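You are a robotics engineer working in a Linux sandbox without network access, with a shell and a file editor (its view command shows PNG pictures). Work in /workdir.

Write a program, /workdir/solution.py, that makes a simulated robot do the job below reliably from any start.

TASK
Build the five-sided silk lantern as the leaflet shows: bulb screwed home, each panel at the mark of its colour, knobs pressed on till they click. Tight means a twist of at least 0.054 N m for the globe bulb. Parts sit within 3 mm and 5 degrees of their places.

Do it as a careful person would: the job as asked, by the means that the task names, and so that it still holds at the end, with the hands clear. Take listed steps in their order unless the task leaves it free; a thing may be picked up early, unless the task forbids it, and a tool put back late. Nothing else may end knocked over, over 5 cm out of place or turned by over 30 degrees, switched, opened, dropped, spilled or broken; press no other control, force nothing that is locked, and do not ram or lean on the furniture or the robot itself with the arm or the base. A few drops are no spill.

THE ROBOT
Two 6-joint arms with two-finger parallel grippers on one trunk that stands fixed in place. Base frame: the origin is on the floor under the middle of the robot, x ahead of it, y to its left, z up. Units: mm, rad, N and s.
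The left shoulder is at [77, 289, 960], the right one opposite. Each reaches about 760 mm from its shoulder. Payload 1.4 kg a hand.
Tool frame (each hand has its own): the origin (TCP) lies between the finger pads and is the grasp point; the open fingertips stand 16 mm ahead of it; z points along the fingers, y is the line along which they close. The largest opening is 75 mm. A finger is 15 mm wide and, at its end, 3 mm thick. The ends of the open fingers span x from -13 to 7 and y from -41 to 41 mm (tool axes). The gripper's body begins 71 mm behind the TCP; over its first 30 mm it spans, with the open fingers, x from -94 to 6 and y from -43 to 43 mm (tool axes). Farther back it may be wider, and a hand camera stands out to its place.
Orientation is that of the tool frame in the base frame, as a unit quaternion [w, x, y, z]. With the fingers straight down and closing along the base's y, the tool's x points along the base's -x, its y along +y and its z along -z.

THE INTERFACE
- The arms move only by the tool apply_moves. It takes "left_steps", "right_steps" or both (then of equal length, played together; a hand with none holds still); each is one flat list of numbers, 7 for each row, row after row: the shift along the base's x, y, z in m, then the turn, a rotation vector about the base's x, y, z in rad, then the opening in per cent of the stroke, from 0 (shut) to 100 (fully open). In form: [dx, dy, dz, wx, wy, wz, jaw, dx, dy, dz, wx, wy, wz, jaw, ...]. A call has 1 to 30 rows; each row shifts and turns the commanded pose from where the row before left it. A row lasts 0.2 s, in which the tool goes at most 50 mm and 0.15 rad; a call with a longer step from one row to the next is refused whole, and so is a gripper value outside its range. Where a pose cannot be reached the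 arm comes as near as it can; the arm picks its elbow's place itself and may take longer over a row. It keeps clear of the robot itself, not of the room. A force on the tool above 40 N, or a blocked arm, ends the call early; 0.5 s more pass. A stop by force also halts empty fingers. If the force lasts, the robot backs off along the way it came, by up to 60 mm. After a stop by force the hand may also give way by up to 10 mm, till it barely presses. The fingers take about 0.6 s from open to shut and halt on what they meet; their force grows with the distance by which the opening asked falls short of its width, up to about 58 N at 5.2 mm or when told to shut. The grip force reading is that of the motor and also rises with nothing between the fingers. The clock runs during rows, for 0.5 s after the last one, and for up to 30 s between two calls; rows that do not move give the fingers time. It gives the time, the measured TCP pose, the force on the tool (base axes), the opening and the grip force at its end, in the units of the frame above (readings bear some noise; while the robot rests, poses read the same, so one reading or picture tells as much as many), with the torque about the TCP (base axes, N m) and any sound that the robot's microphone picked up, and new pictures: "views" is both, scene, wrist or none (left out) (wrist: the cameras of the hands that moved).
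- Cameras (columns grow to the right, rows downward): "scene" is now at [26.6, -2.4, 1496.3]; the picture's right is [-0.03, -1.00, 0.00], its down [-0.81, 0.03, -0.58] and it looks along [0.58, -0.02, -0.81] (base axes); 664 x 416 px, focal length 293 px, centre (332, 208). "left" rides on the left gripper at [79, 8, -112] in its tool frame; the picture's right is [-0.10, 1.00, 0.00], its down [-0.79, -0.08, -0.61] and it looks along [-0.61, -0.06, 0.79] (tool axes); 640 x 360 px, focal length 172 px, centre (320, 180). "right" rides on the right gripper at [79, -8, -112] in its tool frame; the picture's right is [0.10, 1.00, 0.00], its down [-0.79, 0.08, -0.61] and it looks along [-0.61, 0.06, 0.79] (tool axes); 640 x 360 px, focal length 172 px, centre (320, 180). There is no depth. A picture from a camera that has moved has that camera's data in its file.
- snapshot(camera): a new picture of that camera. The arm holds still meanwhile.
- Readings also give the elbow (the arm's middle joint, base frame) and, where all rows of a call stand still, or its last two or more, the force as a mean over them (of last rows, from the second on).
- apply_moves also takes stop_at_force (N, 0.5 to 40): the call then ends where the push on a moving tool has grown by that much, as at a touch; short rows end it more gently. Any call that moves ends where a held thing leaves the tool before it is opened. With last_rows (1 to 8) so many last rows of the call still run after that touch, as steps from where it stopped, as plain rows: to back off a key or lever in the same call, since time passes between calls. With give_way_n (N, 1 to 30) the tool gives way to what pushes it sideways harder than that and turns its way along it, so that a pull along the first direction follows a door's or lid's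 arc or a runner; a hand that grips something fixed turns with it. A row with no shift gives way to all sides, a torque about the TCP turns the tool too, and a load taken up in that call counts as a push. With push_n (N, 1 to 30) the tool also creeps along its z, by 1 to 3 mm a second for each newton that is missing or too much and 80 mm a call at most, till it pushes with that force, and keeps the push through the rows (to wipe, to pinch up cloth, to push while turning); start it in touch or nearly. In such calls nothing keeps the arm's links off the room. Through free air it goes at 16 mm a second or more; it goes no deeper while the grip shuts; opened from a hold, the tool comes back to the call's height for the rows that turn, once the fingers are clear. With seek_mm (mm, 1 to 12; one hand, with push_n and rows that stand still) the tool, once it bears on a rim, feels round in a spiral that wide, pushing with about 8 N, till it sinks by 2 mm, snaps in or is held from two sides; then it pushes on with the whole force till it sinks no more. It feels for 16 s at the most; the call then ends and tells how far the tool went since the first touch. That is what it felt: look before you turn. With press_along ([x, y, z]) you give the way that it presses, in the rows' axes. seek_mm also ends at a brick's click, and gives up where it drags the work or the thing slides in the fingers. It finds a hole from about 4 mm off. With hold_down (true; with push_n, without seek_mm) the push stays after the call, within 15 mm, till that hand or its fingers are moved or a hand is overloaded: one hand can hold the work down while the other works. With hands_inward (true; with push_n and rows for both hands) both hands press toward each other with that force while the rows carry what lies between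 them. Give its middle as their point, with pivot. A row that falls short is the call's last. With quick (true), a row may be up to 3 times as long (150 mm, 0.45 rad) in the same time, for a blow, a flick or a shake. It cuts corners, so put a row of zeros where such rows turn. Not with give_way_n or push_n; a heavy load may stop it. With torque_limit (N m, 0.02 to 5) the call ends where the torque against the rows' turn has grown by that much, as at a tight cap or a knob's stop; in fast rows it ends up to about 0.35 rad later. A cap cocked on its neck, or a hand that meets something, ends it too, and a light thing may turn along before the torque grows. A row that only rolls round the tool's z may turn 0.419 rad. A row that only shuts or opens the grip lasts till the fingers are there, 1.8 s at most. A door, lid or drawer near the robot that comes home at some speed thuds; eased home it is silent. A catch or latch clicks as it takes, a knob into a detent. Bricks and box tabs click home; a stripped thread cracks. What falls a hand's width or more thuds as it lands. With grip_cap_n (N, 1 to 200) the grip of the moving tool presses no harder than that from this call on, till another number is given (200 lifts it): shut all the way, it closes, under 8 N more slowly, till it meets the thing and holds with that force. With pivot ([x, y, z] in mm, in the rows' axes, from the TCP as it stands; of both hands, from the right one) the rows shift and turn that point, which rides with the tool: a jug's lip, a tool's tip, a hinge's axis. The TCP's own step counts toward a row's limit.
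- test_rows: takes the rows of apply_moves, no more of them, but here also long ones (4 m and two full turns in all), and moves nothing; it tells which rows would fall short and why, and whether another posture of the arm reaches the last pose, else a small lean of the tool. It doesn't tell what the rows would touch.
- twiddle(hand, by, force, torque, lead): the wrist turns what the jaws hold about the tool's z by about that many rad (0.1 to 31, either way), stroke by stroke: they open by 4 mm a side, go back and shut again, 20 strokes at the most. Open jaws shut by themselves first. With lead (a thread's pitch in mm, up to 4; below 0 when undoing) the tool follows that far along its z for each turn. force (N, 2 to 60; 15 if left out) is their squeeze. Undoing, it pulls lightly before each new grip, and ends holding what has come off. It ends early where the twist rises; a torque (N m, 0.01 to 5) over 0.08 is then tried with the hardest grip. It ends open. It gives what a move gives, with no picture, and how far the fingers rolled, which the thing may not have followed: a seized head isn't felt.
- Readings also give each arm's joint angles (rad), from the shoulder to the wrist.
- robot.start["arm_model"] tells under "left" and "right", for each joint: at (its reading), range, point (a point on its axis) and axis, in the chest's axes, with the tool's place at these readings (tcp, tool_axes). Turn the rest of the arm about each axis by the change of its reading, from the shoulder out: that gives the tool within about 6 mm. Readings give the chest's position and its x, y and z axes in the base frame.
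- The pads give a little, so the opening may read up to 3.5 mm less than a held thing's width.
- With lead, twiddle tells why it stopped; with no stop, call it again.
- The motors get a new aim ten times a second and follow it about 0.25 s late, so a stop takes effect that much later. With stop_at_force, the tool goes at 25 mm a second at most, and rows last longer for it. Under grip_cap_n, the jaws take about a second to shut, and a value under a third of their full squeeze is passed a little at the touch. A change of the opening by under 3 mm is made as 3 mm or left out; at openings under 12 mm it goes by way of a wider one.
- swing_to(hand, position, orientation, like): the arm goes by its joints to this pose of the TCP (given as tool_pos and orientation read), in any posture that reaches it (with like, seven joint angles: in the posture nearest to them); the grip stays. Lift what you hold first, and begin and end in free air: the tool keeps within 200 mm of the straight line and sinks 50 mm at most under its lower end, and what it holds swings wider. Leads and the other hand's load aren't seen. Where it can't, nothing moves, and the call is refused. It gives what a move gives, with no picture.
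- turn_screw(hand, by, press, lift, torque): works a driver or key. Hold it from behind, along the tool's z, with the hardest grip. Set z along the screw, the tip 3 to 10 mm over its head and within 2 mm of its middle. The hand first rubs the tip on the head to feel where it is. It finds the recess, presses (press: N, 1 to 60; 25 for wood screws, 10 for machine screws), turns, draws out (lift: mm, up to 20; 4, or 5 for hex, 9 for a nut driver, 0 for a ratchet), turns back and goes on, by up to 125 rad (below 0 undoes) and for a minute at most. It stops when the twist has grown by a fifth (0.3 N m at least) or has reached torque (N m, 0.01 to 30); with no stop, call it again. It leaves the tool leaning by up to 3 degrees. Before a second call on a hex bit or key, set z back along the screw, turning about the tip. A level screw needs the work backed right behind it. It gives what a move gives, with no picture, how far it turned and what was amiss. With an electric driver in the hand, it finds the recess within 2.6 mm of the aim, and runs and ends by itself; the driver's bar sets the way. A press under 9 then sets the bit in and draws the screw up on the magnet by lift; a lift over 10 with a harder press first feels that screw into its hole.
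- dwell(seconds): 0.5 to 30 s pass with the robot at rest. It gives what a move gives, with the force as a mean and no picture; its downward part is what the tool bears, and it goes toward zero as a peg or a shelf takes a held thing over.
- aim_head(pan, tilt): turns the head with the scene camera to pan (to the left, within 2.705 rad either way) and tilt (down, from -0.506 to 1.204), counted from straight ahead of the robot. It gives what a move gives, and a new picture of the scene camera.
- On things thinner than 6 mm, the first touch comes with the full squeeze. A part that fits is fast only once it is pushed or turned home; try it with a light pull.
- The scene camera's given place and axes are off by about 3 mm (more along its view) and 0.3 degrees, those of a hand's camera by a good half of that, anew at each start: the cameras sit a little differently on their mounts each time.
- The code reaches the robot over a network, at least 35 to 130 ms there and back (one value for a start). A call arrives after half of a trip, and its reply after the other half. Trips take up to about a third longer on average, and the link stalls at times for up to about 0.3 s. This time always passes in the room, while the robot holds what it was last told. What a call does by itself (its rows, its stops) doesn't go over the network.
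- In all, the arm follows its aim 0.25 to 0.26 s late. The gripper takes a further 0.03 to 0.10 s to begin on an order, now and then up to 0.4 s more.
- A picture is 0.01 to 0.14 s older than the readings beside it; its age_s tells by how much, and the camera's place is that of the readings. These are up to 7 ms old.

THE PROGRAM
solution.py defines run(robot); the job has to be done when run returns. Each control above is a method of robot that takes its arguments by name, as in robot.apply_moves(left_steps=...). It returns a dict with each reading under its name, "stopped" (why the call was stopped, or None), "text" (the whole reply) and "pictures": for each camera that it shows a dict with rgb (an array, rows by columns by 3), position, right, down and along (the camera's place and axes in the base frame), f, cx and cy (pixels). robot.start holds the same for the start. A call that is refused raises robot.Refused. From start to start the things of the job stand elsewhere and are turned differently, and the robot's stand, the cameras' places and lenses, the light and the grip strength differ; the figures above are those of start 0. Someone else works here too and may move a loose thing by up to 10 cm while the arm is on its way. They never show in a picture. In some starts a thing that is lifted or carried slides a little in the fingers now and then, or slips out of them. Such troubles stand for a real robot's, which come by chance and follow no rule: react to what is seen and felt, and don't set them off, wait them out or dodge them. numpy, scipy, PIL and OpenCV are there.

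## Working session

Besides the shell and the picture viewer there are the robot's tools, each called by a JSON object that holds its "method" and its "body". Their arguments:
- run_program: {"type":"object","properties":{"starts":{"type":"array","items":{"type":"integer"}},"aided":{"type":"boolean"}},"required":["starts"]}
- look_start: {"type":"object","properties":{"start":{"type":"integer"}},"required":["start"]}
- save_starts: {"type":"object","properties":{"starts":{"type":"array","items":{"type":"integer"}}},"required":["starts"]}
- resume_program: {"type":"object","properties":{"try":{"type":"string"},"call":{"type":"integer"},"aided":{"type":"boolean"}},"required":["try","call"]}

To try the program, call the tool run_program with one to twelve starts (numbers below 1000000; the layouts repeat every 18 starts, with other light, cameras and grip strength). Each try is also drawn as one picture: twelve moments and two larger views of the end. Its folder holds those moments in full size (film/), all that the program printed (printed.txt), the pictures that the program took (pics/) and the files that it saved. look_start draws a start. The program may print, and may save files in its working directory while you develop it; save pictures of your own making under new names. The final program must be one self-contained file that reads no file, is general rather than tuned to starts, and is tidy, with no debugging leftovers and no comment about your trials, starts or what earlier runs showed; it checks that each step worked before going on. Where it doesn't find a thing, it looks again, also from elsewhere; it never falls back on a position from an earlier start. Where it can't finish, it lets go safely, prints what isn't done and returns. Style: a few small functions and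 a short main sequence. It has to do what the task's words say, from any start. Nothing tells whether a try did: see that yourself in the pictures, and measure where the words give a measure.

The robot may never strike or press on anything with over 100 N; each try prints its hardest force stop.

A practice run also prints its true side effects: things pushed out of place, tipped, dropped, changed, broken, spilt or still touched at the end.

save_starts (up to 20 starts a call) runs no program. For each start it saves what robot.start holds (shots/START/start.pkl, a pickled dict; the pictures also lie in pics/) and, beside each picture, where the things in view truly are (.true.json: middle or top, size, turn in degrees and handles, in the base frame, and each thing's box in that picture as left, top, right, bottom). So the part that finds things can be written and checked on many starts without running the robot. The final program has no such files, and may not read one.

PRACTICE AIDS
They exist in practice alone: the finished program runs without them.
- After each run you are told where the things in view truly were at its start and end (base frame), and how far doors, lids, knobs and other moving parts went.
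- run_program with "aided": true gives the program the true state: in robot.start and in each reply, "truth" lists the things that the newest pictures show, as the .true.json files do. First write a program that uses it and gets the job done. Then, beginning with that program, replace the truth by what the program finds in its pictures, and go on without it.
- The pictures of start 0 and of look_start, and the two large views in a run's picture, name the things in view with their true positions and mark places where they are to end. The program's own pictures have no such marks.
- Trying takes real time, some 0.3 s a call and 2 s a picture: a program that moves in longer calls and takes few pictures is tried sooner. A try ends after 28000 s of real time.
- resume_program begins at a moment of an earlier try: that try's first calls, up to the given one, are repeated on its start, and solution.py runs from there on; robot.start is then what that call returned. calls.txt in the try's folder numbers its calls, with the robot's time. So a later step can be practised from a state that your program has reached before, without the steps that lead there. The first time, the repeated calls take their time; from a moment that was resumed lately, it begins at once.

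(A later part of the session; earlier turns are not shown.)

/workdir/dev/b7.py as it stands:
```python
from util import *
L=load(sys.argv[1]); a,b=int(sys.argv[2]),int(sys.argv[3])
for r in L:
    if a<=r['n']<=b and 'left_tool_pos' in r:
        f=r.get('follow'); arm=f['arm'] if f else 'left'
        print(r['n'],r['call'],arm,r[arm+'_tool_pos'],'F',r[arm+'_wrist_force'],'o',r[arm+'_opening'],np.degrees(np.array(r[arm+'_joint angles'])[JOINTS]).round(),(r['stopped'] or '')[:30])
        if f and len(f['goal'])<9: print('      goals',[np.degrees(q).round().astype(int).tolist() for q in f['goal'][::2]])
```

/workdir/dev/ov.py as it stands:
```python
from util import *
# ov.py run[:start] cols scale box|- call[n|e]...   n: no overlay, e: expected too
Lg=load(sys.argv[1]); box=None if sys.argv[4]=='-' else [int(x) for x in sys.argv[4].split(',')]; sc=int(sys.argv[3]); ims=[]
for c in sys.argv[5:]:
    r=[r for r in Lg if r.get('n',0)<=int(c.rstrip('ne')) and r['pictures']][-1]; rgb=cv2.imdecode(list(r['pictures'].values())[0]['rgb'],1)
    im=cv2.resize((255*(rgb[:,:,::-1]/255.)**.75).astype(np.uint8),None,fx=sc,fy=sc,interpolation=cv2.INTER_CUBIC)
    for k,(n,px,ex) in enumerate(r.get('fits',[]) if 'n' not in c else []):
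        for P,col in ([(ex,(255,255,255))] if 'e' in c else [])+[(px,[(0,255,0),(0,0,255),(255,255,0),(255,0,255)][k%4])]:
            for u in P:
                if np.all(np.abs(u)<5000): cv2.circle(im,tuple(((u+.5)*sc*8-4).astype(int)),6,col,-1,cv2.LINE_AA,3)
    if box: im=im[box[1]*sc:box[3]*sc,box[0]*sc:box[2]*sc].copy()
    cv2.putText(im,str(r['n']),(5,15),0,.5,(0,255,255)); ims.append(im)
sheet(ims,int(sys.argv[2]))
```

```bash
cd /workdir; cat dev/x0.py; awk '$1>=700' runs/054_start90/say.txt | cut -c1-220 | head -120
```

```text
# ---- experiment helpers
import sys,pickle,io,base64,zlib,time,traceback
np.set_printoptions(precision=1,suppress=True,linewidth=200)
LOG=[]; CUR={}
DEG=np.array([1,1,1,57.3,57.3,57.3])
def fmt(v): return '['+' '.join('%.1f'%x for x in v)+']'
TXT=[]
def say(*a,loud=False):
    TXT.append(' '.join(map(str,(CUR['robot'].n,*a))))
    if loud: print(TXT[-1][:200] if 'Traceback' not in TXT[-1] else TXT[-1])
class Rec:
    """robot wrapper that logs"""
    def __init__(s,robot): s._r=robot; s.start=robot.start; s.Refused=robot.Refused; s.n=0; s.truth=robot.start.get('truth'); LOG.append(dict(robot.start,call='start',n=0)); CUR['robot']=s
    def __getattr__(s,k):
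        f=getattr(s._r,k)
        def g(**kw):
            r=f(**kw); s.n+=1
            if r.get('truth'): s.truth=r['truth']
            e=dict(r,call=k,n=s.n,kw={a:b for a,b in kw.items() if 'steps' not in a})
            e['pictures']={c:dict(p,rgb=cv2.imencode('.png',np.asarray(p['rgb'],np.uint8))[1]) for c,p in r['pictures'].items()}
            LOG.append(e)
            extra=[l for l in r['text'].split('\n') if l and not l.startswith(('time','left_','right_','chest','head','left joints','right joints','stops so far'))]
            if r.get('stopped') or (extra and k not in('snapshot','aim_head')): say('  [%s]'%k,r.get('stopped') or '',*extra,loud=True)
            return r
        return g
def things(T,name): return [t for t in T or [] if name in t['name']]
def truth_base(t): return upright(t['centre'],rad(t['yaw']+90))@shift(-10.13,0,-30)
def save(): pickle.dump(LOG,open('log.pkl','wb')); open('say.txt','w').write('\n'.join(TXT)+'\n')
def guard(f):
    def run(robot):
        try: f(Rec(robot))
        except Setback as e: say('SETBACK',e,[f.name for f in traceback.extract_tb(e.__traceback__) if f.name not in('g','run')],loud=True)
        except Exception: say(traceback.format_exc()[-1000:],loud=True)
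        finally: save()
    return run
_locate=locate; _fi=Fit.__init__
def _fi2(s,*a,**k): _fi(s,*a,**k); CUR.setdefault('fits',[]).append(s); del CUR['fits'][:-8]
Fit.__init__=_fi2
def locate(pic,oth,shape,expected,cov,*a,**k):
    f=_locate(pic,oth,shape,expected,cov,*a,**k); CUR['fit']=(f,[(pic,oth)],shape,expected); CUR['cov']=cov; return f
_pi=Picture.__init__
def _pi2(s,data):
    _pi(s,data); s.entry=next((r for r in reversed(LOG) if r['pictures']),None)
Picture.__init__=_pi2
def _logfit(tag,own=None):
    f,views,shape,E=CUR['fit']; names={id(v):k for k,v in _named().items()}
    for pic,oth in views:
        e=pic.entry
        e.setdefault('fits',[]).append((tag,pic.pixels(shape.outline(f.pose,pic.eye,oth)[0]),pic.pixels(shape.outline(E,pic.eye,oth)[0]))); e['cam']=pic.pose.copy()
        e.setdefault('refit',[]).append(dict(tag=tag,members=[(names.get(id(m)),at) for m,at in getattr(shape,'members',[(shape,np.eye(4))])],E=E,cov=CUR['cov'],others=[o.astype(np.float32) for o in oth],cam=pic.pose.copy(),pose=f.pose,share=f.share,count=f.count,mates=[p.entry['n'] for p,_ in views]))
    d=twist_to(E,f.pose) if own is None else twist_to(inv(own)@E,inv(own)@f.pose)
    say('   ',tag,'%d/%.2f'%(f.count,f.share),fmt(d*DEG),'' if f.good else 'BAD')
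_see,_held=Room.see,Room.see_held
def see(s,arm,thing,*a,**k):
    r=_see(s,arm,thing,*a,**k); _logfit(arm.name[0]+' see '+thing.name); return r
def see_held(s,arm,looker,*a,**k):
    CUR['fits']=[]; r=_held(s,arm,looker,*a,**k)
    if r: CUR['fit']=(min(CUR['fits'],key=lambda f:np.abs(f.pose-arm.pose@arm.hold).sum()),*CUR['fit'][1:])
    _logfit(looker.name[0]+' held '+arm.held.name,arm.pose); return r
Room.see,Room.see_held=see,see_held
def wrap(name,before=None,after=None,owner=None):
    f=getattr(owner,name) if owner else globals()[name]
    def g(*a,**k):
        if before: before(*a,**k)
        r=f(*a,**k)
        if after: after(r,*a,**k)
        return r
    setattr(owner,name,g) if owner else globals().__setitem__(name,g)
lean=lambda P: round(math.degrees(math.acos(np.clip(-P[2,2],-1,1))))
wrap('take',lambda room,part,m: say('HOLDING' if m.arm.held else 'TAKE',part.name,m.arm.name,'cost %.1f'%m.cost,'lean',lean(m.start@m.grasp),lean(m.end@m.grasp),fmt(m.start[:3,3])),lambda r,room,part,m: say('  gripped',m.arm.opening,fmt(twist_to(inv(m.grasp),m.arm.hold)*DEG),'F',fmt(m.arm.force)))
def relp(arm,seat,tag):
    t=twist_to(np.eye(4),inv(seat)@arm.pose@arm.hold)*DEG; say('  ',tag,fmt(t),'F',fmt(seat[:3,:3].T@arm.force),'o',arm.opening); return t[2]
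wrap('enter',lambda room,arm,host,at,*a: CUR.__setitem__('seat',lambda: host.pose@at))
def _rel(tag): return lambda r,arm,*a,**k: relp(arm,CUR['seat'](),tag) if arm.held and CUR.get('seat') is not None else None
wrap('glide',None,_rel('glide'),Arm); wrap('stir',None,_rel('STIR'),Arm); wrap('bear',None,_rel('bear'),Arm); wrap('dip',None,_rel('dip'),Arm); wrap('settle',None,_rel('settle'),Arm)
wrap('let_go',lambda *a,**k: CUR.__setitem__('seat',None))
_follow=Arm.follow
def follow(s,postures,push=0.0,**k):
    q0,a0=s.q,s.aim
    try: _follow(s,postures,push,**k)
    finally: LOG[-1]['follow']=dict(arm=s.name,q0=q0,aim0=a0,goal=np.array(postures),aim=s.aim,q=s.q,push=push,force=s.force,held=s.held and s.held.name)
Arm.follow=follow
def _named():
    out={k:v for k,v in globals().items() if isinstance(v,(Shape,Kind))}
    for k,v in list(globals().items()):
        if isinstance(v,dict) and k.isupper() and k!='CUR': out.update({(k,c):s for c,s in v.items() if isinstance(s,Shape)})
    return out
def checkpoint(room,tag):
    names={id(v):k for k,v in _named().items()}; names[id(room.robot)]='robot'
    if LOG[-1]['call']=='snapshot': room.left.read(room.robot.dwell(seconds=0.5))
    class P(pickle.Pickler):
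        def persistent_id(s,o):
            if isinstance(o,type) and o.__name__ in globals() and globals()[o.__name__] is o and o.__module__==Room.__module__: return ('class',o.__name__)
            if isinstance(o,dict) and 'pictures' in o: return 'reply'
            if isinstance(o,Picture): return 'none'
            return names.get(id(o))
    buf=io.BytesIO(); P(buf).dump(room); LOG[-1].setdefault('ck',{})[tag]=(room.robot.n,base64.b85encode(zlib.compress(buf.getvalue()))); say('CHECKPOINT',tag)
def restore(robot):
    named=_named(); named.update(robot=robot,reply=robot.start,none=None)
    class U(pickle.Unpickler):
        def persistent_load(s,k): return globals()[k[1]] if k[0]=='class' else named[k]
    robot.n=STATE[0]; LOG[0]['n']=robot.n
    return U(io.BytesIO(zlib.decompress(base64.b85decode(STATE[1])))).load()
def report(room,key):
    T=room.robot.truth; b=things(T,'base')
    if not b: return
    B=truth_base(b[0])
    say('   truth',*['%s %s y%d t%s;'%(t['name'].split()[0 if 'panel' in t['name'] else -1],fmt(place(inv(B),np.array(t['centre']))),wrapped(t['yaw']-b[0]['yaw']-90,360),t.get('tilt')) for t in things(T,key) if np.linalg.norm(np.array(t['centre'][:2])-B[:2,3])<110])

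_print=print
def print(*a):
    e=sys.exc_info()[1]
    if a[0]=='Trying again, as': say('SETBACK',e,[f.name for f in traceback.extract_tb(e.__traceback__) if f.name not in('g','run','persist')])
    if a[0].startswith('Giving up'): say('SETBACK FINAL',e,[f.name for f in traceback.extract_tb(e.__traceback__) if f.name not in('g','run','persist')])
    _print(*[str(x)[:150] if a[0]=='Trying again, as' else x for x in a])
_travel=Room.travel
def travel(s,arm,pose,jaw=None):
    try: _travel(s,arm,pose,jaw)
    except Setback as e:
        if 'no way' in str(e): g=arm.posture(pose); say('NOWAY',fmt(arm.q*57.3),fmt(g*57.3),'leeway %.2f'%leeway(g),fmt(s.clearance(arm,np.array([arm.q,g]),arm.opening,place(arm.hold,arm.held.shape.filling()) if arm.held else ())))
        raise
Room.travel=travel
wrap('look_on',None,lambda r,room,arm: say('  witness at',fmt(place(inv(arm.held.pose)@arm.other.pose,arm.other.mount[:3,3])),'lean',lean(arm.other.pose)))
wrap('calibrate',None,lambda r,arm: say('  calibrate',arm.name,CUR['fit'][0].count,'%.2f'%CUR['fit'][0].share,fmt(twist_to(np.eye(4),inv(arm.pose)@CUR['fit'][0].pose)*DEG)),Arm)
wrap('feel_table',lambda arm: CUR.__setitem__('z',arm.offsets[8]),lambda r,arm: say('  table felt dz %.1f'%(arm.offsets[8]-CUR['z']),'F',fmt(arm.force)))
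wrap('spot',None,lambda r,room,thing,pic: say('  spot',thing.name,fmt(r.pose[:3,3]),'%.2f'%r.clarity))
702    settle [-0.6 -0.1 8.2 0.1 0.4 0.0] F [1.0 0.3 -0.7] o 17.8
703    dip [-1.0 -0.1 4.3 0.1 0.8 0.0] F [-2.2 0.2 -0.5] o 17.8
706    dip [0.2 0.1 1.4 0.2 0.9 0.0] F [-3.2 0.7 2.6] o 17.8
707    glide [1.2 -0.2 2.5 0.0 -0.2 0.0] F [1.9 -1.0 3.8] o 17.8
708    bear [-0.2 -0.6 0.7 -0.1 -0.1 -0.0] F [1.6 -0.0 9.2] o 17.8
709    bear [-0.8 -0.0 0.4 0.0 -0.1 0.0] F [1.0 -0.3 11.2] o 17.8
710    bear [-1.2 -0.0 -0.7 0.0 -0.0 0.0] F [-0.4 0.2 12.6] o 17.8
711   [apply_moves]  heard: snap
711    bear [-2.3 -0.7 -2.1 -0.2 0.1 -0.1] F [0.2 -0.2 15.6] o 17.8
712    bear [-0.9 -0.4 1.7 -0.1 -0.4 -0.0] F [-1.5 0.4 -1.7] o 17.8
714    truth
714 CHECKPOINT s17
714 TAKE knob left cost 0.9 lean 20 20 [473.0 221.2 740.2]
716     l see knob 36/0.90 [-6.6 -1.4 -2.7 0.1 0.5 -0.1] 
719     l see knob 34/0.87 [1.2 0.7 -0.3 -0.0 0.0 -0.1] 
726   table felt dz -0.4 F [0.9 -0.4 -1.0]
727     l see knob 29/0.74 [1.0 -0.3 0.0 0.0 -0.0 -0.0] 
730   gripped 17.8 [1.3 0.0 0.5 0.0 0.3 0.0] F [-1.1 0.2 1.0]
732     l held knob 35/0.95 [0.8 -0.1 0.0 -0.0 0.0 0.0] 
734     l see ring 300/0.73 [3.6 0.8 1.6 -0.5 -0.6 0.3] 
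734     l held knob 30/0.79 [0.3 0.0 0.0 -0.0 -0.0 0.0] 
736    glide [-1.5 -0.6 7.0 -0.1 1.3 0.0] F [3.4 0.6 0.6] o 17.8
737     l see ring 273/0.72 [-2.7 -1.1 0.5 0.2 -0.0 -0.4] 
737     l held knob 32/0.84 [0.0 -0.1 0.0 0.0 -0.0 -0.0] 
737    aimed [-1.0 1.7 6.2 -0.2 1.1 0.5] F [3.4 0.6 0.6] o 17.8
741    settle [-0.7 0.2 5.1 -0.1 1.0 0.1] F [2.8 0.8 0.1] o 17.8
744    dip [-1.7 0.1 3.9 -0.1 1.3 0.1] F [-0.5 -0.9 -1.9] o 17.8
747    dip [0.1 0.3 1.4 -0.1 1.3 0.1] F [-1.0 -0.5 3.8] o 17.8
748    glide [0.7 0.2 2.8 -0.0 -0.3 0.1] F [2.4 0.5 3.3] o 17.8
749    bear [-1.0 -0.3 1.0 0.0 -0.0 -0.1] F [1.9 0.1 9.1] o 17.8
750    bear [-1.5 -0.4 0.1 -0.0 -0.0 -0.1] F [0.4 0.2 10.2] o 17.8
751    bear [-1.8 -0.5 -0.4 0.0 -0.0 -0.1] F [0.1 0.1 12.7] o 17.8
752   [apply_moves]  heard: snap
752    bear [-2.8 -1.0 -2.1 -0.0 0.1 -0.1] F [0.7 0.1 15.8] o 17.8
753    bear [-1.3 -1.8 1.5 -0.3 -0.4 -0.2] F [-1.4 -0.5 -1.2] o 17.8
755    truth
755 CHECKPOINT s18
755 TAKE knob left cost 1.4 lean 30 30 [465.0 166.6 740.2]
757     l see knob 37/0.93 [-2.2 -0.7 -1.5 0.1 0.2 -0.1] 
759     l see knob 34/0.87 [1.4 -0.4 0.3 -0.0 -0.0 -0.0] 
767   table felt dz 0.6 F [0.8 -0.1 -1.2]
768     l see knob 35/0.88 [1.8 -0.7 -1.9 0.1 0.2 -0.1] 
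774   gripped 17.6 [0.2 0.0 -0.5 0.0 -0.1 0.0] F [-1.2 1.2 0.9]
776     l held knob 25/0.73 [0.2 -0.4 0.0 0.0 0.0 0.0] 
778     l see ring 291/0.77 [1.1 1.5 3.4 -0.7 0.4 0.3] 
778     l held knob 31/0.87 [-0.6 -0.1 -0.0 0.0 -0.0 -0.0] 
782    glide [-5.3 -0.8 7.2 -0.3 1.7 0.1] F [3.8 0.5 1.2] o 17.6
783     l see ring 260/0.75 [-1.7 -3.2 2.1 -0.1 -0.1 0.2] 
783     l held knob 32/0.89 [0.3 0.0 0.0 -0.0 0.0 -0.0] 
783    aimed [-7.9 2.1 4.9 -0.3 1.9 -0.1] F [3.8 0.4 1.2] o 17.6
790    settle [-5.3 -0.4 5.8 -0.1 1.3 0.1] F [-1.1 -0.2 -1.0] o 17.6
793    dip [-7.1 -0.5 3.9 -0.2 1.6 0.1] F [0.2 0.7 -0.2] o 17.6
795    dip [-7.6 -0.4 -1.7 -0.2 2.2 0.0] F [-4.0 -0.4 0.8] o 17.6
796    glide [-6.5 -0.4 -0.7 -0.1 1.3 0.1] F [0.1 -0.6 2.1] o 17.6
797    bear [-8.7 -0.6 -3.0 -0.2 1.7 0.1] F [0.7 0.3 9.6] o 17.6
798    bear [-9.7 -0.7 -3.9 -0.2 1.8 0.1] F [0.6 -0.2 12.5] o 17.6
799    bear [-11.5 -1.2 -5.3 -0.2 2.1 0.1] F [-2.1 -0.5 13.8] o 17.6
800    bear [-13.3 -1.4 -6.4 -0.2 2.6 -0.0] F [-3.2 -0.6 15.4] o 17.6
801    bear [-14.2 -1.4 -7.3 -0.2 2.8 -0.0] F [-1.4 -0.3 19.6] o 17.6
802    bear [-15.6 -1.6 -9.1 -0.3 3.1 -0.0] F [-2.7 -0.7 21.5] o 17.6
803    bear [-16.5 -1.5 -10.9 -0.2 3.4 -0.1] F [-0.7 -0.6 25.7] o 17.6
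804    bear [-10.4 -1.3 -1.6 -0.2 1.8 0.1] F [-2.0 0.2 1.3] o 17.6
807     l see base 347/0.67 [0.3 2.1 -0.3 0.4 0.2 -0.5] 
807     l see knob 18/0.82 [-0.2 1.5 -2.4 -0.4 -0.1 -0.1] 
807 SETBACK the knob is not home ['set_knob', 'build_in']
807 TAKE knob right cost 2.2 lean 1 1 [375.6 -177.8 894.5]
810     r see ring 305/0.78 [-2.4 -1.8 -2.8 0.2 -0.1 0.3] 
810     r see knob 16/0.59 [-1.7 -1.4 1.6 1.9 -4.0 -0.0] 
813     r see ring 275/0.81 [0.6 1.3 0.5 0.2 0.4 -0.1] 
813     r see knob 10/0.71 [-0.4 5.1 -8.9 -3.4 -0.3 -0.1] 
817   gripped 18.1 [0.4 0.0 5.3 0.0 -0.7 0.0] F [-1.6 -2.1 9.7]
819     r held knob 18/0.62 [1.6 -0.0 0.0 -0.0 0.0 -0.0] 
821     r see ring 99/0.27 [7.2 1.6 -0.1 -2.9 -3.3 0.6] BAD
821     r held knob 27/0.72 [0.2 0.5 -0.0 -0.0 0.0 0.0] 
826    glide [1.1 -0.7 11.1 -0.4 -0.1 -0.1] F [-0.1 1.2 -0.2] o 17.6
827     r see ring 70/0.19 [-0.3 -4.2 -2.5 0.3 1.9 -1.0] BAD
827 SETBACK the ring is not where it was ['set_knob', 'build_in', 'bring', 'put', 'enter', 'take_aim', 'sight']
829    glide [1.0 -1.2 11.7 -0.5 -0.0 -0.1] F [0.6 0.2 -1.2] o 17.6
831   spot base [435.3 -152.0 739.5] 0.15
831 HOLDING knob right cost 0.6 lean 1 1 [221.0 -468.8 964.6]
831   gripped 17.6 [0.0 0.0 0.0 0.0 -0.0 0.0] F [1.4 -1.0 0.4]
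832     r held knob 27/0.73 [0.5 0.2 0.0 -0.0 -0.0 0.0] 
832    aimed [254.6 -208.9 67.3 0.7 -1.5 78.2] F [1.3 1.2 0.4] o 17.6
834     r see ring 113/0.24 [1.5 2.1 -3.4 2.3 1.3 -0.8] BAD
834 SETBACK the ring is not where it was ['set_knob', 'build_in', 'bring', 'put', 'take_aim', 'sight']
836   spot base [437.5 -151.9 739.5] 0.15
836 HOLDING knob right cost 0.5 lean 1 1 [221.4 -468.8 965.1]
836   gripped 17.6 [0.0 0.0 -0.0 -0.0 -0.0 0.0] F [1.4 -0.8 1.1]
837     r held knob 25/0.68 [-0.6 0.1 -0.0 -0.0 0.0 0.0] 
837    aimed [254.9 -207.5 67.8 0.3 -1.3 79.2] F [1.1 1.2 1.1] o 17.6
839     r held knob 26/0.70 [-0.3 -0.2 -0.0 0.0 0.0 -0.0] 
839    aimed [-207.8 116.2 -124.0 0.0 1.4 -130.6] F [-0.5 -0.1 0.3] o 17.6
842    settle [-200.2 115.5 -128.6 0.2 0.4 -131.0] F [-1.0 1.6 0.6] o 17.6
843    glide [-200.0 116.2 -156.2 0.4 0.3 -131.1] F [0.5 -1.0 0.7] o 17.6
848     l see knob 28/0.72 [3.0 -3.3 -2.1 0.0 0.1 -0.0] 
848   size_up [2.4 -2.1 0.8 -0.1 -0.2 -150.1]
848 TAKE knob right cost 1.2 lean 0 0 [452.1 38.1 740.0]
851     r see knob 41/1.00 [3.6 -0.8 1.6 0.2 -0.2 -0.2] 
855     r see knob 41/1.00 [-0.2 1.1 2.5 0.2 -0.2 0.1] 
861   table felt dz -3.2 F [2.6 2.2 0.1]
862     r see knob 26/0.79 [0.3 0.5 -0.3 0.0 -0.0 0.0] 
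864   gripped 17.6 [-0.3 0.0 0.4 0.0 0.1 0.0] F [-0.7 -0.6 0.1]
866     r held knob 27/0.82 [0.2 0.1 0.0 -0.0 0.0 -0.0] 
868     r see ring 125/0.23 [-3.6 -10.5 1.7 -3.0 -0.7 -1.5] BAD
868 SETBACK the ring is not where it was ['set_knob', 'build_in', 'bring', 'put', 'take_aim', 'sight']
870   spot base [434.7 -152.6 739.5] 0.14
870 HOLDING knob right cost 0.9 lean 0 0 [224.7 -469.7 970.9]
870   gripped 17.6 [0.0 0.0 0.0 -0.0 0.0 -0.0] F [1.1 -2.0 0.0]
871     r held knob 31/0.86 [0.1 -0.1 0.0 0.0 -0.0 0.0] 
873     r see ring 130/0.24 [-2.5 -7.2 -7.1 0.2 0.7 -0.2] BAD
873 SETBACK the ring is not where it was ['set_knob', 'build_in', 'bring', 'put', 'take_aim', 'sight']
875   spot base [437.9 -152.4 739.5] 0.15
875 HOLDING knob right cost 1.0 lean 1 0 [224.5 -468.2 969.5]
875   gripped 17.6 [0.0 0.0 0.0 -0.0 0.0 -0.0] F [0.9 -1.2 1.0]
876     r held knob 32/0.91 [-0.0 -0.0 0.0 -0.0 -0.0 0.0] 
878     r see ring 262/0.61 [7.9 -29.1 8.2 -0.4 0.6 -9.2] 
878     r held knob 35/0.95 [-0.2 0.1 -0.0 0.0 -0.0 -0.0] 
880    glide [-0.4 -1.6 13.7 -0.1 0.1 -0.3] F [-0.0 1.3 0.0] o 17.6
881     r see ring 313/0.67 [-2.7 -0.1 -0.2 0.0 0.2 0.2] 
881     r held knob 32/0.86 [0.0 -0.0 0.0 0.0 0.0 0.0] 
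```

View /workdir/runs/054_start90/film.png

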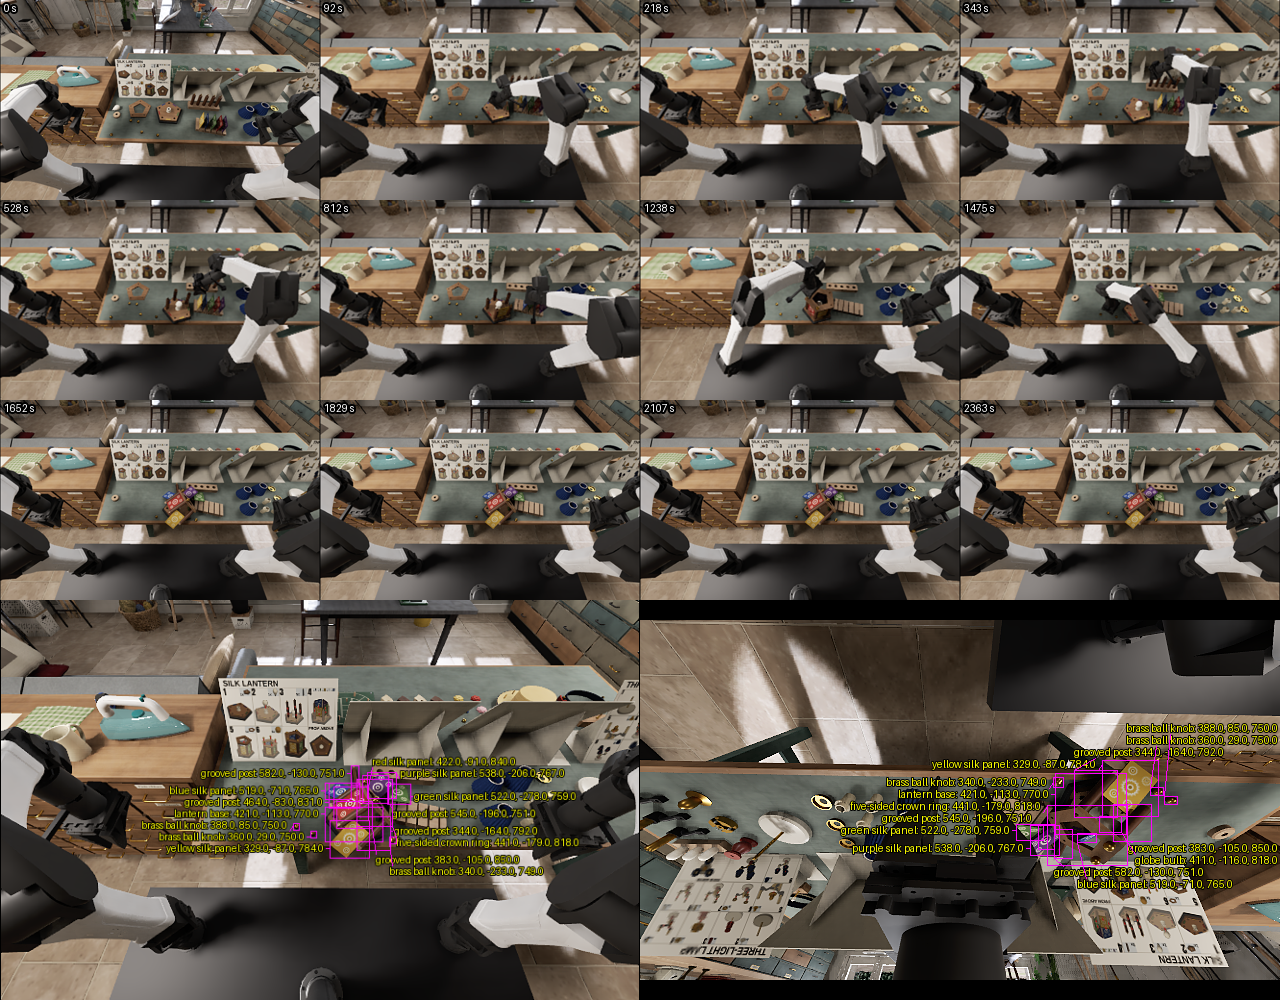

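```bash
cd /workdir/dev; awk '$1>=881 && $1<=935' ../runs/054_start90/say.txt | cut -c1-180; python b7.py 54:90 776 822 | cut -c1-200; python ov.py 54:90 3 1 - 778 783 807 810 813 819 821 827 834
```

```text
881     r see ring 313/0.67 [-2.7 -0.1 -0.2 0.0 0.2 0.2] 
881     r held knob 32/0.86 [0.0 -0.0 0.0 0.0 0.0 0.0] 
881    aimed [0.3 0.7 13.8 0.1 0.0 -0.5] F [-0.0 1.3 0.0] o 17.6
881    settle [0.3 0.7 13.8 0.1 0.0 -0.5] F [-0.0 1.3 0.0] o 17.6
882    dip [-0.1 0.1 4.2 -1.5 0.4 -0.4] F [-0.3 -0.1 0.2] o 17.6
884    dip [-1.5 1.3 1.6 -1.9 1.0 -0.5] F [-0.3 -1.1 6.9] o 17.6
885    glide [-0.4 2.1 1.7 0.6 0.2 -0.1] F [0.5 1.6 3.0] o 17.6
886    bear [0.4 3.2 0.7 0.9 -0.0 -0.1] F [0.4 0.5 9.3] o 17.6
887    bear [0.6 4.2 0.7 1.4 -0.1 -0.1] F [0.6 0.2 11.3] o 17.6
888   [apply_moves]  heard: snap
888    bear [1.4 4.0 -0.4 1.4 -0.4 -0.1] F [0.6 -0.2 14.0] o 17.6
889    bear [0.2 1.9 0.3 1.1 -0.1 -0.0] F [0.4 -0.2 2.6] o 17.6
891    truth knob [-60.1 -62.2 179.0] y164 t1;
891 CHECKPOINT s19
891 TAKE knob right cost 0.9 lean 20 19 [386.4 132.6 740.1]
893     r see knob 34/0.85 [-19.0 14.5 -2.2 0.5 0.0 0.5] 
895     r see knob 35/0.88 [-0.7 7.0 -3.3 -0.3 -0.1 0.4] 
902   table felt dz 2.3 F [0.4 1.2 -1.6]
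903     r see knob 15/0.57 [0.9 1.6 1.0 0.1 -0.1 0.0] 
905   gripped 18.1 [-0.6 0.0 -0.5 0.0 -0.2 0.0] F [-0.2 -0.5 -0.3]
907     r held knob 24/0.77 [-0.0 -0.2 0.0 0.0 -0.0 -0.0] 
909     r see ring 307/0.69 [9.3 -14.0 4.8 -1.7 -0.5 -0.4] 
909     r held knob 24/0.77 [-0.2 -0.1 -0.0 0.0 -0.0 -0.0] 
912    glide [-0.7 -1.0 14.7 -0.1 0.0 0.2] F [-0.4 0.9 0.0] o 18.1
913     r see ring 268/0.63 [0.1 -1.4 -0.0 -0.3 0.1 -0.2] 
913     r held knob 25/0.82 [0.1 -0.0 0.0 -0.0 -0.0 0.0] 
913    aimed [-0.5 0.4 14.5 0.2 -0.1 0.4] F [-0.4 0.9 0.0] o 18.1
915    settle [0.4 -0.3 13.4 -0.0 -0.2 -0.0] F [-1.0 0.4 0.6] o 18.1
916    dip [-0.6 -0.3 5.1 -0.2 1.1 -0.0] F [-0.5 -0.9 -0.1] o 18.1
917    dip [-0.8 -0.9 0.5 -0.5 1.7 -0.1] F [-1.9 -0.8 1.2] o 18.1
918    glide [0.9 -0.4 -2.1 -0.2 0.1 -0.0] F [1.9 -0.1 1.9] o 18.1
919    bear [4.0 -1.8 -6.6 -0.5 -0.6 0.0] F [1.9 -1.2 3.0] o 18.1
920    bear [5.0 -2.9 -8.9 -0.8 -0.9 -0.1] F [1.8 -1.6 3.6] o 18.1
921    bear [-13.1 -3.6 -30.8 -1.1 4.3 0.2] F [0.4 -0.4 0.7] o 18.1
922    bear [-24.7 -4.5 -49.0 -1.4 7.5 0.3] F [-0.2 -0.1 0.7] o 18.1
923    bear [-33.8 -5.0 -70.6 -1.8 10.3 0.4] F [0.7 -0.2 0.7] o 18.1
924    bear [-33.0 -7.5 -90.2 -2.5 10.7 0.1] F [1.0 -1.9 3.1] o 18.1
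925   [apply_moves]  heard: pop
925    bear [-40.6 -11.0 -118.0 -3.3 12.8 -0.0] F [0.2 -1.9 3.1] o 18.1
926    bear [-36.8 -10.7 -113.7 -3.3 12.1 0.1] F [0.1 -0.0 -1.2] o 18.1
926 SETBACK nothing bears the knob ['set_knob', 'build_in']
928    glide [1.5 -1.0 14.3 0.3 -0.1 0.4] F [-0.5 -0.1 -1.1] o 18.1
930   spot base [458.8 -181.8 739.5] 0.03
930 HOLDING knob right cost 1.1 lean 1 18 [221.5 -470.9 975.0]
930   gripped 18.1 [0.0 -0.0 0.0 0.0 -0.0 0.0] F [0.2 -0.8 0.7]
931     r held knob 28/0.82 [0.1 0.1 0.0 -0.0 -0.0 0.0] 
931    aimed [-291.1 -245.2 59.0 3.1 17.4 -10.3] F [0.0 -0.8 0.7] o 18.1
933     r see ring 67/0.14 [-6.5 2.3 1.4 0.3 0.4 1.1] BAD
933 SETBACK the ring is not where it was ['set_knob', 'build_in', 'bring', 'put', 'take_aim', 'sight']
935   spot base [459.9 -192.4 739.6] 0.03
935 HOLDING knob right cost 1.1 lean 0 17 [221.8 -470.2 973.2]
935   gripped 18.1 [-0.0 0.0 -0.0 -0.0 -0.0 -0.0] F [1.1 -0.9 0.7]
777 apply_moves left [361.0, -176.9, 951.3] F [-1.6, 1.4, -1.1] o 17.6 [57. 56. 31. 63. 87. -5.] 
      goals [[21, 16, 100, 35, 101, 20], [57, 55, 32, 62, 87, -5]]
779 apply_moves left [369.7, -167.9, 948.8] F [-1.6, 1.8, -1.6] o 17.6 [56. 56. 32. 63. 86. -5.] 
      goals [[56, 56, 31, 63, 86, -5]]
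780 apply_moves left [367.0, -169.6, 948.9] F [-0.9, 0.2, -0.9] o 17.6 [56. 56. 32. 63. 86. -5.] 
      goals [[56, 56, 31, 63, 86, -5]]
781 apply_moves left [366.2, -169.6, 948.4] F [0.6, -0.6, 0.4] o 17.6 [56. 56. 32. 63. 86. -5.] 
      goals [[56, 56, 31, 63, 86, -5]]
782 apply_moves left [363.1, -166.5, 924.4] F [2.1, -3.2, 1.2] o 17.6 [56. 53. 43. 56. 86. -5.] 
      goals [[56, 54, 36, 60, 86, -5], [56, 52, 43, 54, 86, -5]]
784 apply_moves left [362.9, -168.8, 924.6] F [1.3, -1.3, -0.2] o 17.6 [56. 52. 43. 55. 86. -4.] 
      goals [[56, 53, 43, 54, 87, -4]]
785 apply_moves left [362.7, -169.0, 924.6] F [1.8, 0.3, 0.0] o 17.6 [56. 52. 43. 55. 87. -4.] 
      goals [[56, 52, 44, 54, 87, -4]]
786 apply_moves left [362.4, -169.3, 924.7] F [0.3, 0.6, -0.7] o 17.6 [56. 52. 43. 55. 87. -4.] 
      goals [[56, 52, 44, 54, 87, -4]]
787 apply_moves left [362.2, -169.5, 924.9] F [-0.2, 0.8, -0.5] o 17.6 [56. 52. 43. 55. 87. -4.] 
      goals [[56, 52, 44, 54, 87, -4]]
788 apply_moves left [362.1, -169.6, 925.1] F [0.3, 0.0, -0.8] o 17.6 [56. 52. 43. 55. 87. -4.] 
      goals [[56, 52, 43, 54, 87, -4]]
789 apply_moves left [362.1, -169.6, 925.2] F [0.7, -1.1, 0.4] o 17.6 [57. 52. 43. 55. 87. -4.] 
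      goals [[56, 52, 44, 54, 87, -4]]
790 apply_moves left [361.8, -169.8, 925.3] F [-0.7, 0.9, -1.0] o 17.6 [57. 52. 43. 55. 87. -4.] 
      goals [[56, 52, 44, 54, 87, -4]]
791 apply_moves left [362.0, -168.5, 923.0] F [-0.6, -0.4, 0.1] o 17.6 [56. 52. 44. 55. 87. -4.] 
792 apply_moves left [361.7, -168.0, 923.5] F [-2.1, 1.9, -0.9] o 17.6 [56. 52. 44. 55. 87. -4.] 
793 apply_moves left [361.3, -168.2, 923.4] F [0.7, 0.1, -0.2] o 17.6 [56. 52. 44. 55. 87. -4.] 
794 apply_moves left [361.6, -167.5, 922.0] F [-1.7, 2.5, -0.2] o 17.6 [56. 52. 44. 55. 87. -4.] 
795 apply_moves left [361.6, -167.7, 917.9] F [-2.1, 3.4, 0.8] o 17.6 [56. 53. 44. 55. 87. -4.] 
796 apply_moves left [361.7, -168.6, 918.8] F [-0.5, -0.3, 2.1] o 17.6 [56. 52. 46. 53. 87. -4.] 
      goals [[56, 53, 45, 54, 87, -4], [56, 52, 46, 52, 87, -4]]
797 apply_moves left [361.0, -166.7, 916.5] F [0.3, -0.7, 10.2] o 17.6 [56. 51. 47. 53. 87. -4.] 
      goals [[56, 52, 46, 53, 87, -4], [56, 52, 46, 53, 87, -4]]
798 apply_moves left [360.3, -165.9, 915.6] F [-0.1, -1.1, 13.0] o 17.6 [56. 51. 48. 52. 87. -4.] 
      goals [[56, 51, 47, 53, 87, -4], [56, 51, 47, 53, 87, -4]]
799 apply_moves left [358.5, -165.1, 914.2] F [-0.9, 1.8, 13.5] o 17.6 [57. 51. 48. 52. 87. -4.] 
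      goals [[56, 51, 48, 52, 87, -4], [56, 51, 48, 52, 87, -4]]
800 apply_moves left [358.2, -163.3, 913.1] F [-1.4, 2.2, 16.3] o 17.6 [56. 51. 48. 53. 87. -4.] 
      goals [[56, 51, 49, 52, 87, -4], [56, 51, 49, 52, 87, -4]]
801 apply_moves left [357.6, -162.7, 912.2] F [-1.0, 2.7, 19.4] o 17.6 [57. 51. 49. 53. 87. -4.] 
      goals [[56, 51, 48, 53, 87, -4], [56, 51, 48, 53, 87, -4]]
802 apply_moves left [356.7, -161.8, 910.4] F [-0.5, 2.1, 22.1] o 17.6 [57. 51. 49. 53. 87. -4.] 
      goals [[56, 51, 49, 53, 87, -4], [56, 51, 49, 53, 87, -4]]
803 apply_moves left [356.6, -161.0, 908.6] F [-0.3, 0.7, 25.6] o 17.6 [57. 51. 49. 53. 87. -4.] 
      goals [[56, 51, 49, 53, 87, -4], [56, 51, 49, 53, 87, -4]]
804 apply_moves left [359.8, -165.3, 917.9] F [-1.0, 1.6, -0.1] o 17.6 [56. 51. 48. 52. 87. -4.] 
      goals [[56, 51, 49, 53, 87, -4], [56, 51, 49, 53, 87, -4]]
805 apply_moves left [359.9, -165.3, 918.0] F [-0.8, 1.4, -0.3] o 34.6 [56. 51. 48. 52. 87. -4.] 
806 apply_moves left [348.7, -142.7, 962.5] F [1.1, -3.2, 0.9] o 34.6 [56. 44. 49. 58. 87. -4.] 
      goals [[56, 49, 49, 53, 86, -4], [56, 46, 50, 55, 86, -4], [56, 43, 50, 58, 86, -5]]
808 apply_moves left [211.9, 468.3, 993.1] F [1.3, 0.5, 1.3] o 34.6 [-40.  -4. 105.  78.  91. -39.] 
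      goals [[-40, -3, 105, 77, 91, -39]]
809 apply_moves right [369.1, -173.2, 966.6] F [-1.5, -0.7, -1.5] o 34.0 [14. 17. 88. 80. 89. 93.] 
      goals [[14, 17, 88, 80, 90, 94]]
811 apply_moves right [361.5, -181.5, 948.0] F [1.4, -0.1, 0.4] o 34.0 [ 13.  11. 100.  70.  89.  93.] 
      goals [[14, 14, 94, 75, 89, 93]]
812 apply_moves right [364.6, -181.1, 948.3] F [1.8, 0.2, 0.2] o 34.0 [ 13.  11. 100.  69.  89.  93.] 
      goals [[13, 11, 100, 69, 89, 93]]
814 apply_moves right [365.7, -172.9, 906.9] F [-0.4, -1.5, 6.3] o 34.0 [ 16.  15. 105.  62.  91.  95.] 
      goals [[13, 11, 101, 68, 89, 93], [14, 12, 102, 66, 90, 94], [15, 13, 103, 64, 91, 95], [16, 15, 105, 62, 92, 95]]
815 apply_moves right [365.7, -172.8, 906.9] F [-0.4, -2.1, 6.3] o 34.0 [ 16.  15. 105.  62.  91.  95.] 
      goals [[16, 15, 105, 62, 92, 96]]
816 apply_moves right [365.6, -172.2, 906.8] F [-0.8, -2.4, 7.9] o 34.0 [ 16.  15. 105.  62.  91.  95.] 
      goals [[16, 15, 105, 62, 92, 96]]
817 apply_moves left [211.0, 467.8, 993.1] F [0.7, -0.2, -0.4] o 34.6 [-40.  -4. 105.  78.  91. -39.] 
818 apply_moves right [356.6, -172.2, 917.8] F [-0.2, 0.7, -6.6] o 17.8 [ 16.  14. 103.  67.  92.  95.] 
      goals [[16, 14, 103, 65, 91, 95]]
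820 apply_moves right [372.1, -182.9, 948.5] F [-1.9, 0.2, -2.7] o 17.8 [13. 18. 91. 77. 89. 93.] 
      goals [[13, 17, 91, 77, 88, 93]]
822 apply_moves right [370.1, -181.8, 949.1] F [-2.2, -1.7, -2.9] o 17.8 [13. 18. 91. 77. 89. 93.] 
      goals [[13, 18, 91, 77, 88, 93]]
```

View /workdir/tmp/a.png

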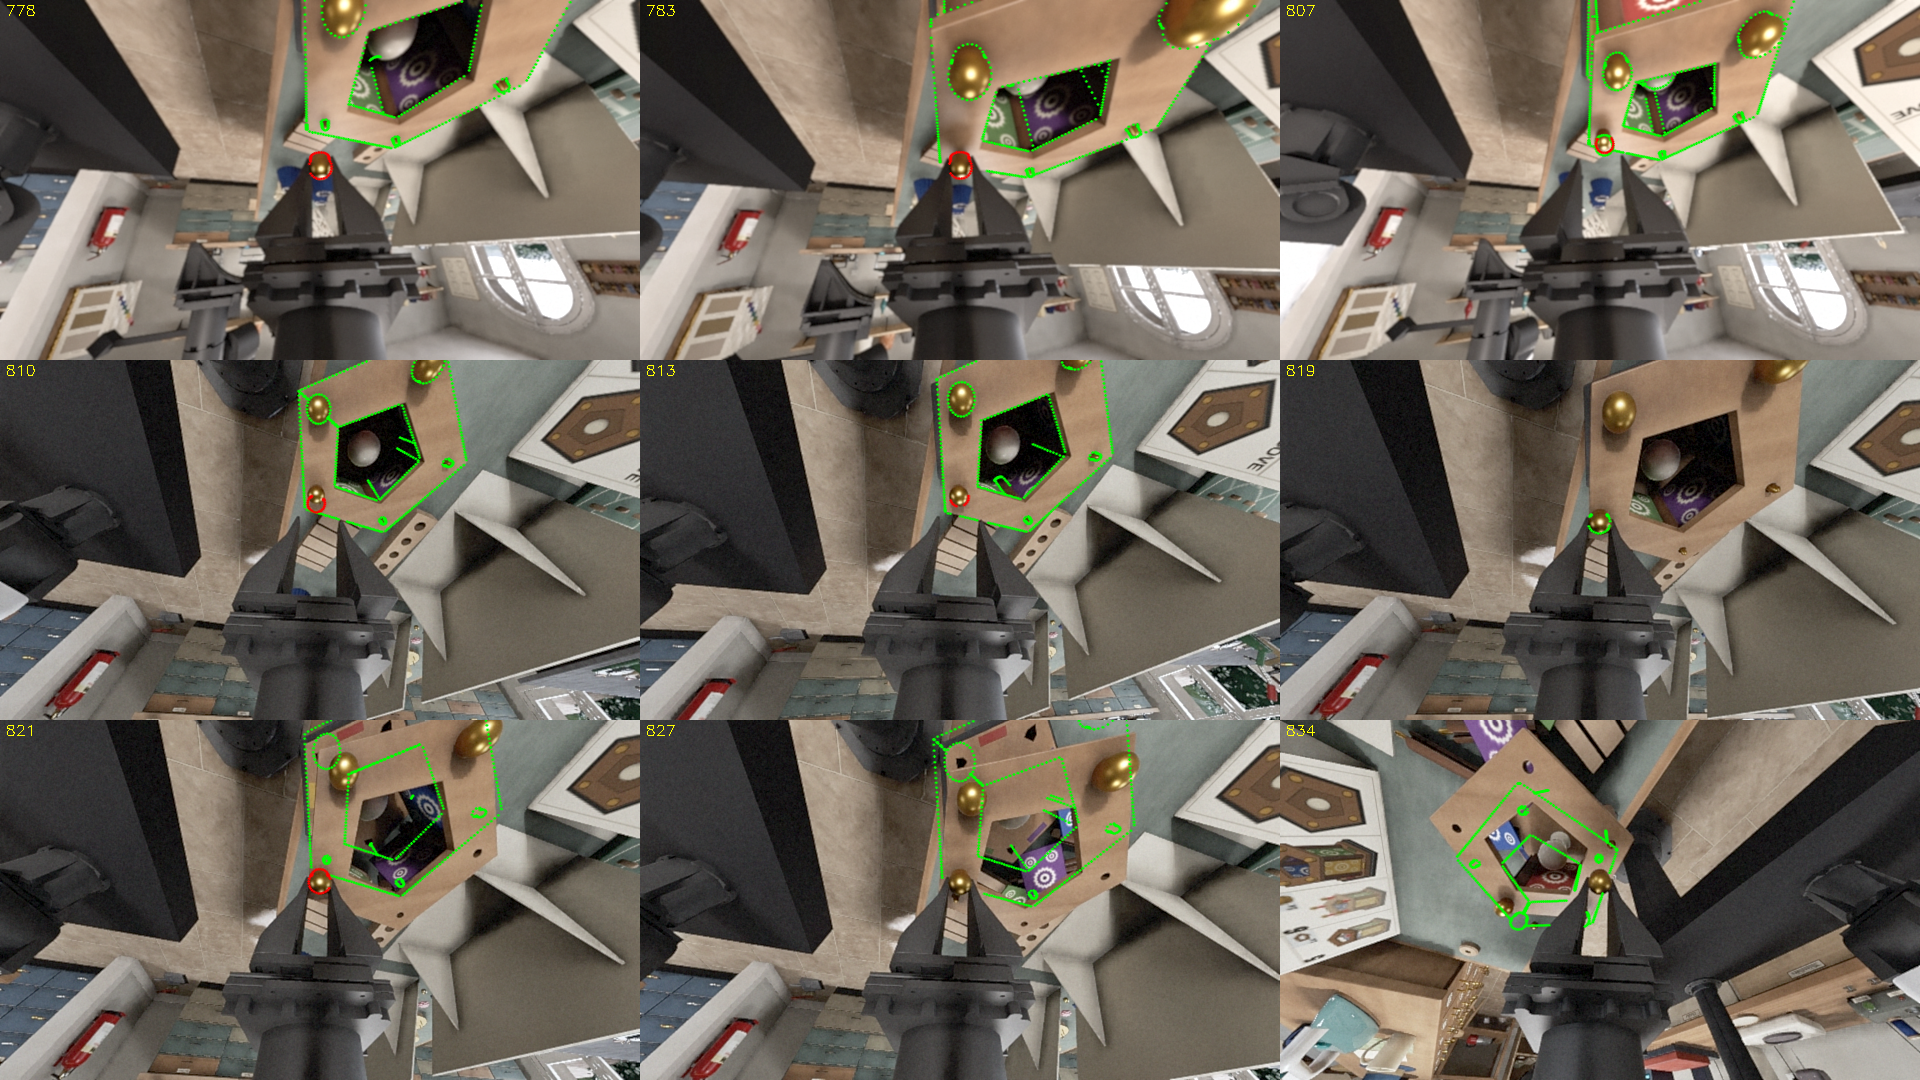

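```bash
cd /workdir/dev; cat ov.py; cat ../src/p3_parts.py | sed -n 60,120p; python ov.py 54:90 3 4 260,90,400,200 778n 783n 807n 810n 813n 819n
```

```text
from util import *
# ov.py run[:start] cols scale box|- call[n|e]...   n: no overlay, e: expected too
Lg=load(sys.argv[1]); box=None if sys.argv[4]=='-' else [int(x) for x in sys.argv[4].split(',')]; sc=int(sys.argv[3]); ims=[]
for c in sys.argv[5:]:
    r=[r for r in Lg if r.get('n',0)<=int(c.rstrip('ne')) and r['pictures']][-1]; rgb=cv2.imdecode(list(r['pictures'].values())[0]['rgb'],1)
    im=cv2.resize((255*(rgb[:,:,::-1]/255.)**.75).astype(np.uint8),None,fx=sc,fy=sc,interpolation=cv2.INTER_CUBIC)
    for k,(n,px,ex) in enumerate(r.get('fits',[]) if 'n' not in c else []):
        for P,col in ([(ex,(255,255,255))] if 'e' in c else [])+[(px,[(0,255,0),(0,0,255),(255,255,0),(255,0,255)][k%4])]:
            for u in P:
                if np.all(np.abs(u)<5000): cv2.circle(im,tuple(((u+.5)*sc*8-4).astype(int)),6,col,-1,cv2.LINE_AA,3)
    if box: im=im[box[1]*sc:box[3]*sc,box[0]*sc:box[2]*sc].copy()
    cv2.putText(im,str(r['n']),(5,15),0,.5,(0,255,255)); ims.append(im)
sheet(ims,int(sys.argv[2]))

def gripper_shape(opening):
    """The fingers and the body of a hand, in the tool frame."""
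    shape = Shape().body(box_corners((-96, 10), (-50, 50), (-200, -68)))
    for sign in (-1, 1):
        sections = [box_corners((back, 7), sign * (opening / 2 + np.array(faces)), [z])
                    for z, back, faces in ((17, -9, (1, 3)), (-10, -26, (2, 9)), (-70, -94, (6, 26)))]
        shape.body(np.vstack(sections[:2])).body(np.vstack(sections[1:]))
    return shape


def finger_edges():
    """The outline of the open fingers as the hand's camera sees them."""
    edge = np.array([[-37.5, 37.5, -30.6], [-8.55, 37.5, 11.4], [6, 41.35, 12.4], [6, 43.95, -6.6], [6, 55.9, -36.6]])
    return Shape().face(edge[::-1], "black", 2, sides=(0, 1, 3)).face(edge * [1, -1, 1], "black", 2, sides=(0, 2, 3))


def furniture_shape():
    """What stands round the work place, from the front left corner of the table's green top."""
    shape = Shape().body(box_corners((135, 700), (17, 600), (0, 122))).body(box_corners((290, 700), (60, 600), (0, 270)))
    return shape.body(box_corners((360, 700), (-495, -1500), (0, 270))).body(box_corners((0, 360), (-960, -1500), (0, 110)))


BASE, POST, RING, BULB = base_shape(), post_shape(), ring_shape(), bulb_shape("glass")
BARE_BULB = bulb_shape("any").cone((1.3, 6.65), (12, 6.65), "any", 2).rim(1.3, 6.65, "any")
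HOLDER = Shape(plain=True).prism(polygon(20, 25.5), 15, "gold", 9)
KNOB = Shape(plain=True).ball(KNOB_HEIGHT, 9.7, "polish").cone((0, 7.8), (4, 8.3), "polish", 1.5).rim(0, 7.8, "polish")
PANELS = {colour: Shape(plain=True).prism(rectangle((-37, 37), (-2, 2)), PANEL_HEIGHT, colour, 4)
          for colour in (*COLOURS, "silk")}
LEAFLET = Shape().face([[0, 0, 0], [0, -425, 0], [155, -425, 260], [155, 0, 260]], "white", 6)
LEAFLET_STAND = Shape().body([[x, y, z] for y in (5, -430) for x, z in ((-5, 0), (145, 265), (300, 0), (300, 265))])
TABLE_TOP = Shape().face(rectangle((0, 330), (-700, 0)), "wood", 6, cut_out=True, sides=(2, 3))
TABLE_TOP.face(rectangle((327, 400), (-640, -502)), "white", 2, sides=(2, 3))
POST_RACK = Shape().prism(rectangle((-27.5, 27.5), (-115, 115)), 30, "pine")
PANEL_RACK = panel_rack_shape()
LANTERN = Shape().body(np.r_[polygon(5, 112), polygon(5, 100, DECK + POST_HEIGHT + RING_HEIGHT + 2 * KNOB_HEIGHT)])
POST_BORES = [shift(0, 45 * k, 18) @ turn(2, math.pi) for k in range(2, -3, -1)]
PANEL_SLOTS = [shift(0, 36 * k, 6) for k in range(2, -3, -1)]
LYING_BULB = shift(z=5.5) @ turn(1, rad(70.5))
LYING_KNOB = shift(z=9.7) @ turn(1, rad(81)) @ shift(z=-KNOB_HEIGHT)

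# How a sort of part is handled: tool poses in its frame; turns that leave it the same; the opening before the grip,
# the width in it and the squeeze; how far it is lifted; the height over its seat at which it starts to go in; the tip
# that goes in first; and how far off in the fingers the hand's own camera and the other hand's may find it, where they
# can tell (mm and degrees in the tool's axes).
Kind = namedtuple("Kind", "grasps turns opening width squeeze lift entry tip slip side_slip", defaults=(None, None))
BASES = Kind(hand_poses((0, 0, 55), range(0, 360, 12), range(0, 31, 10)), spins(1), 56, 31.5, 200, 0, 0, 0)
BULBS = Kind(np.array([hand_pose(GLOBE_HEIGHT * UP, 0, rad(lean)) @ turn(2, rad(roll)) @ shift(z=-6)
                       for roll in range(-30, 31, 15) for lean in range(-100, 101, 10) if abs(roll * lean) <= 1500]),
             spins(24), 54, 38.8, 25, 50, 8.5, 0.0, (2, 1, 1.5, 4, 2.5, 4), (2, 1, 2, 1, 12, 1))
POSTS = Kind(hand_poses((0, 0, 100), range(0, 360, 6), range(0, 41, 10)),
             spins(1), 36, 21.6, 200, 50, TENON_LENGTH, -TENON_LENGTH, (2.5, 0.6, 0.2, 0.3, 4, 1), (4, 0.5, 4, 0.3, 4, 1))
SILKS = Kind(np.concatenate([hand_poses((x, 0, z), [0], range(-10, 51, 10)) for x in (0, -10, 10) for z in (92, 82)]),
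             spins(2), 20, 3.0, 200, 100, POST_HEIGHT, 0.0, None, (5, 0.4, 5, 0.2, 4, 0.3))
RINGS = Kind(np.array([side(0) @ shift(z=-DECK + 2 + 6 * abs(pose[2, 0])) @ pose @ shift(z=-16)
                       for pose in hand_poses((0, 0, 0), (0, 180), range(-20, 31, 10))]),
             spins(5), 54, 33.6, 200, 40, PIN_LENGTH, 0.0, (2.5, 1.5, 2.5, 2, 6, 1.5))
KNOBS = Kind(hand_poses((0, 0, KNOB_HEIGHT), [0], range(-130, 131, 10)) @ shift(z=-10.7),
             spins(24), 34, 17.5, 200, 40, PIN_LENGTH - RING_HEIGHT, 0.0, (1.5, 0.6, 0.2, 0.2, 0.2, 0.1))
```

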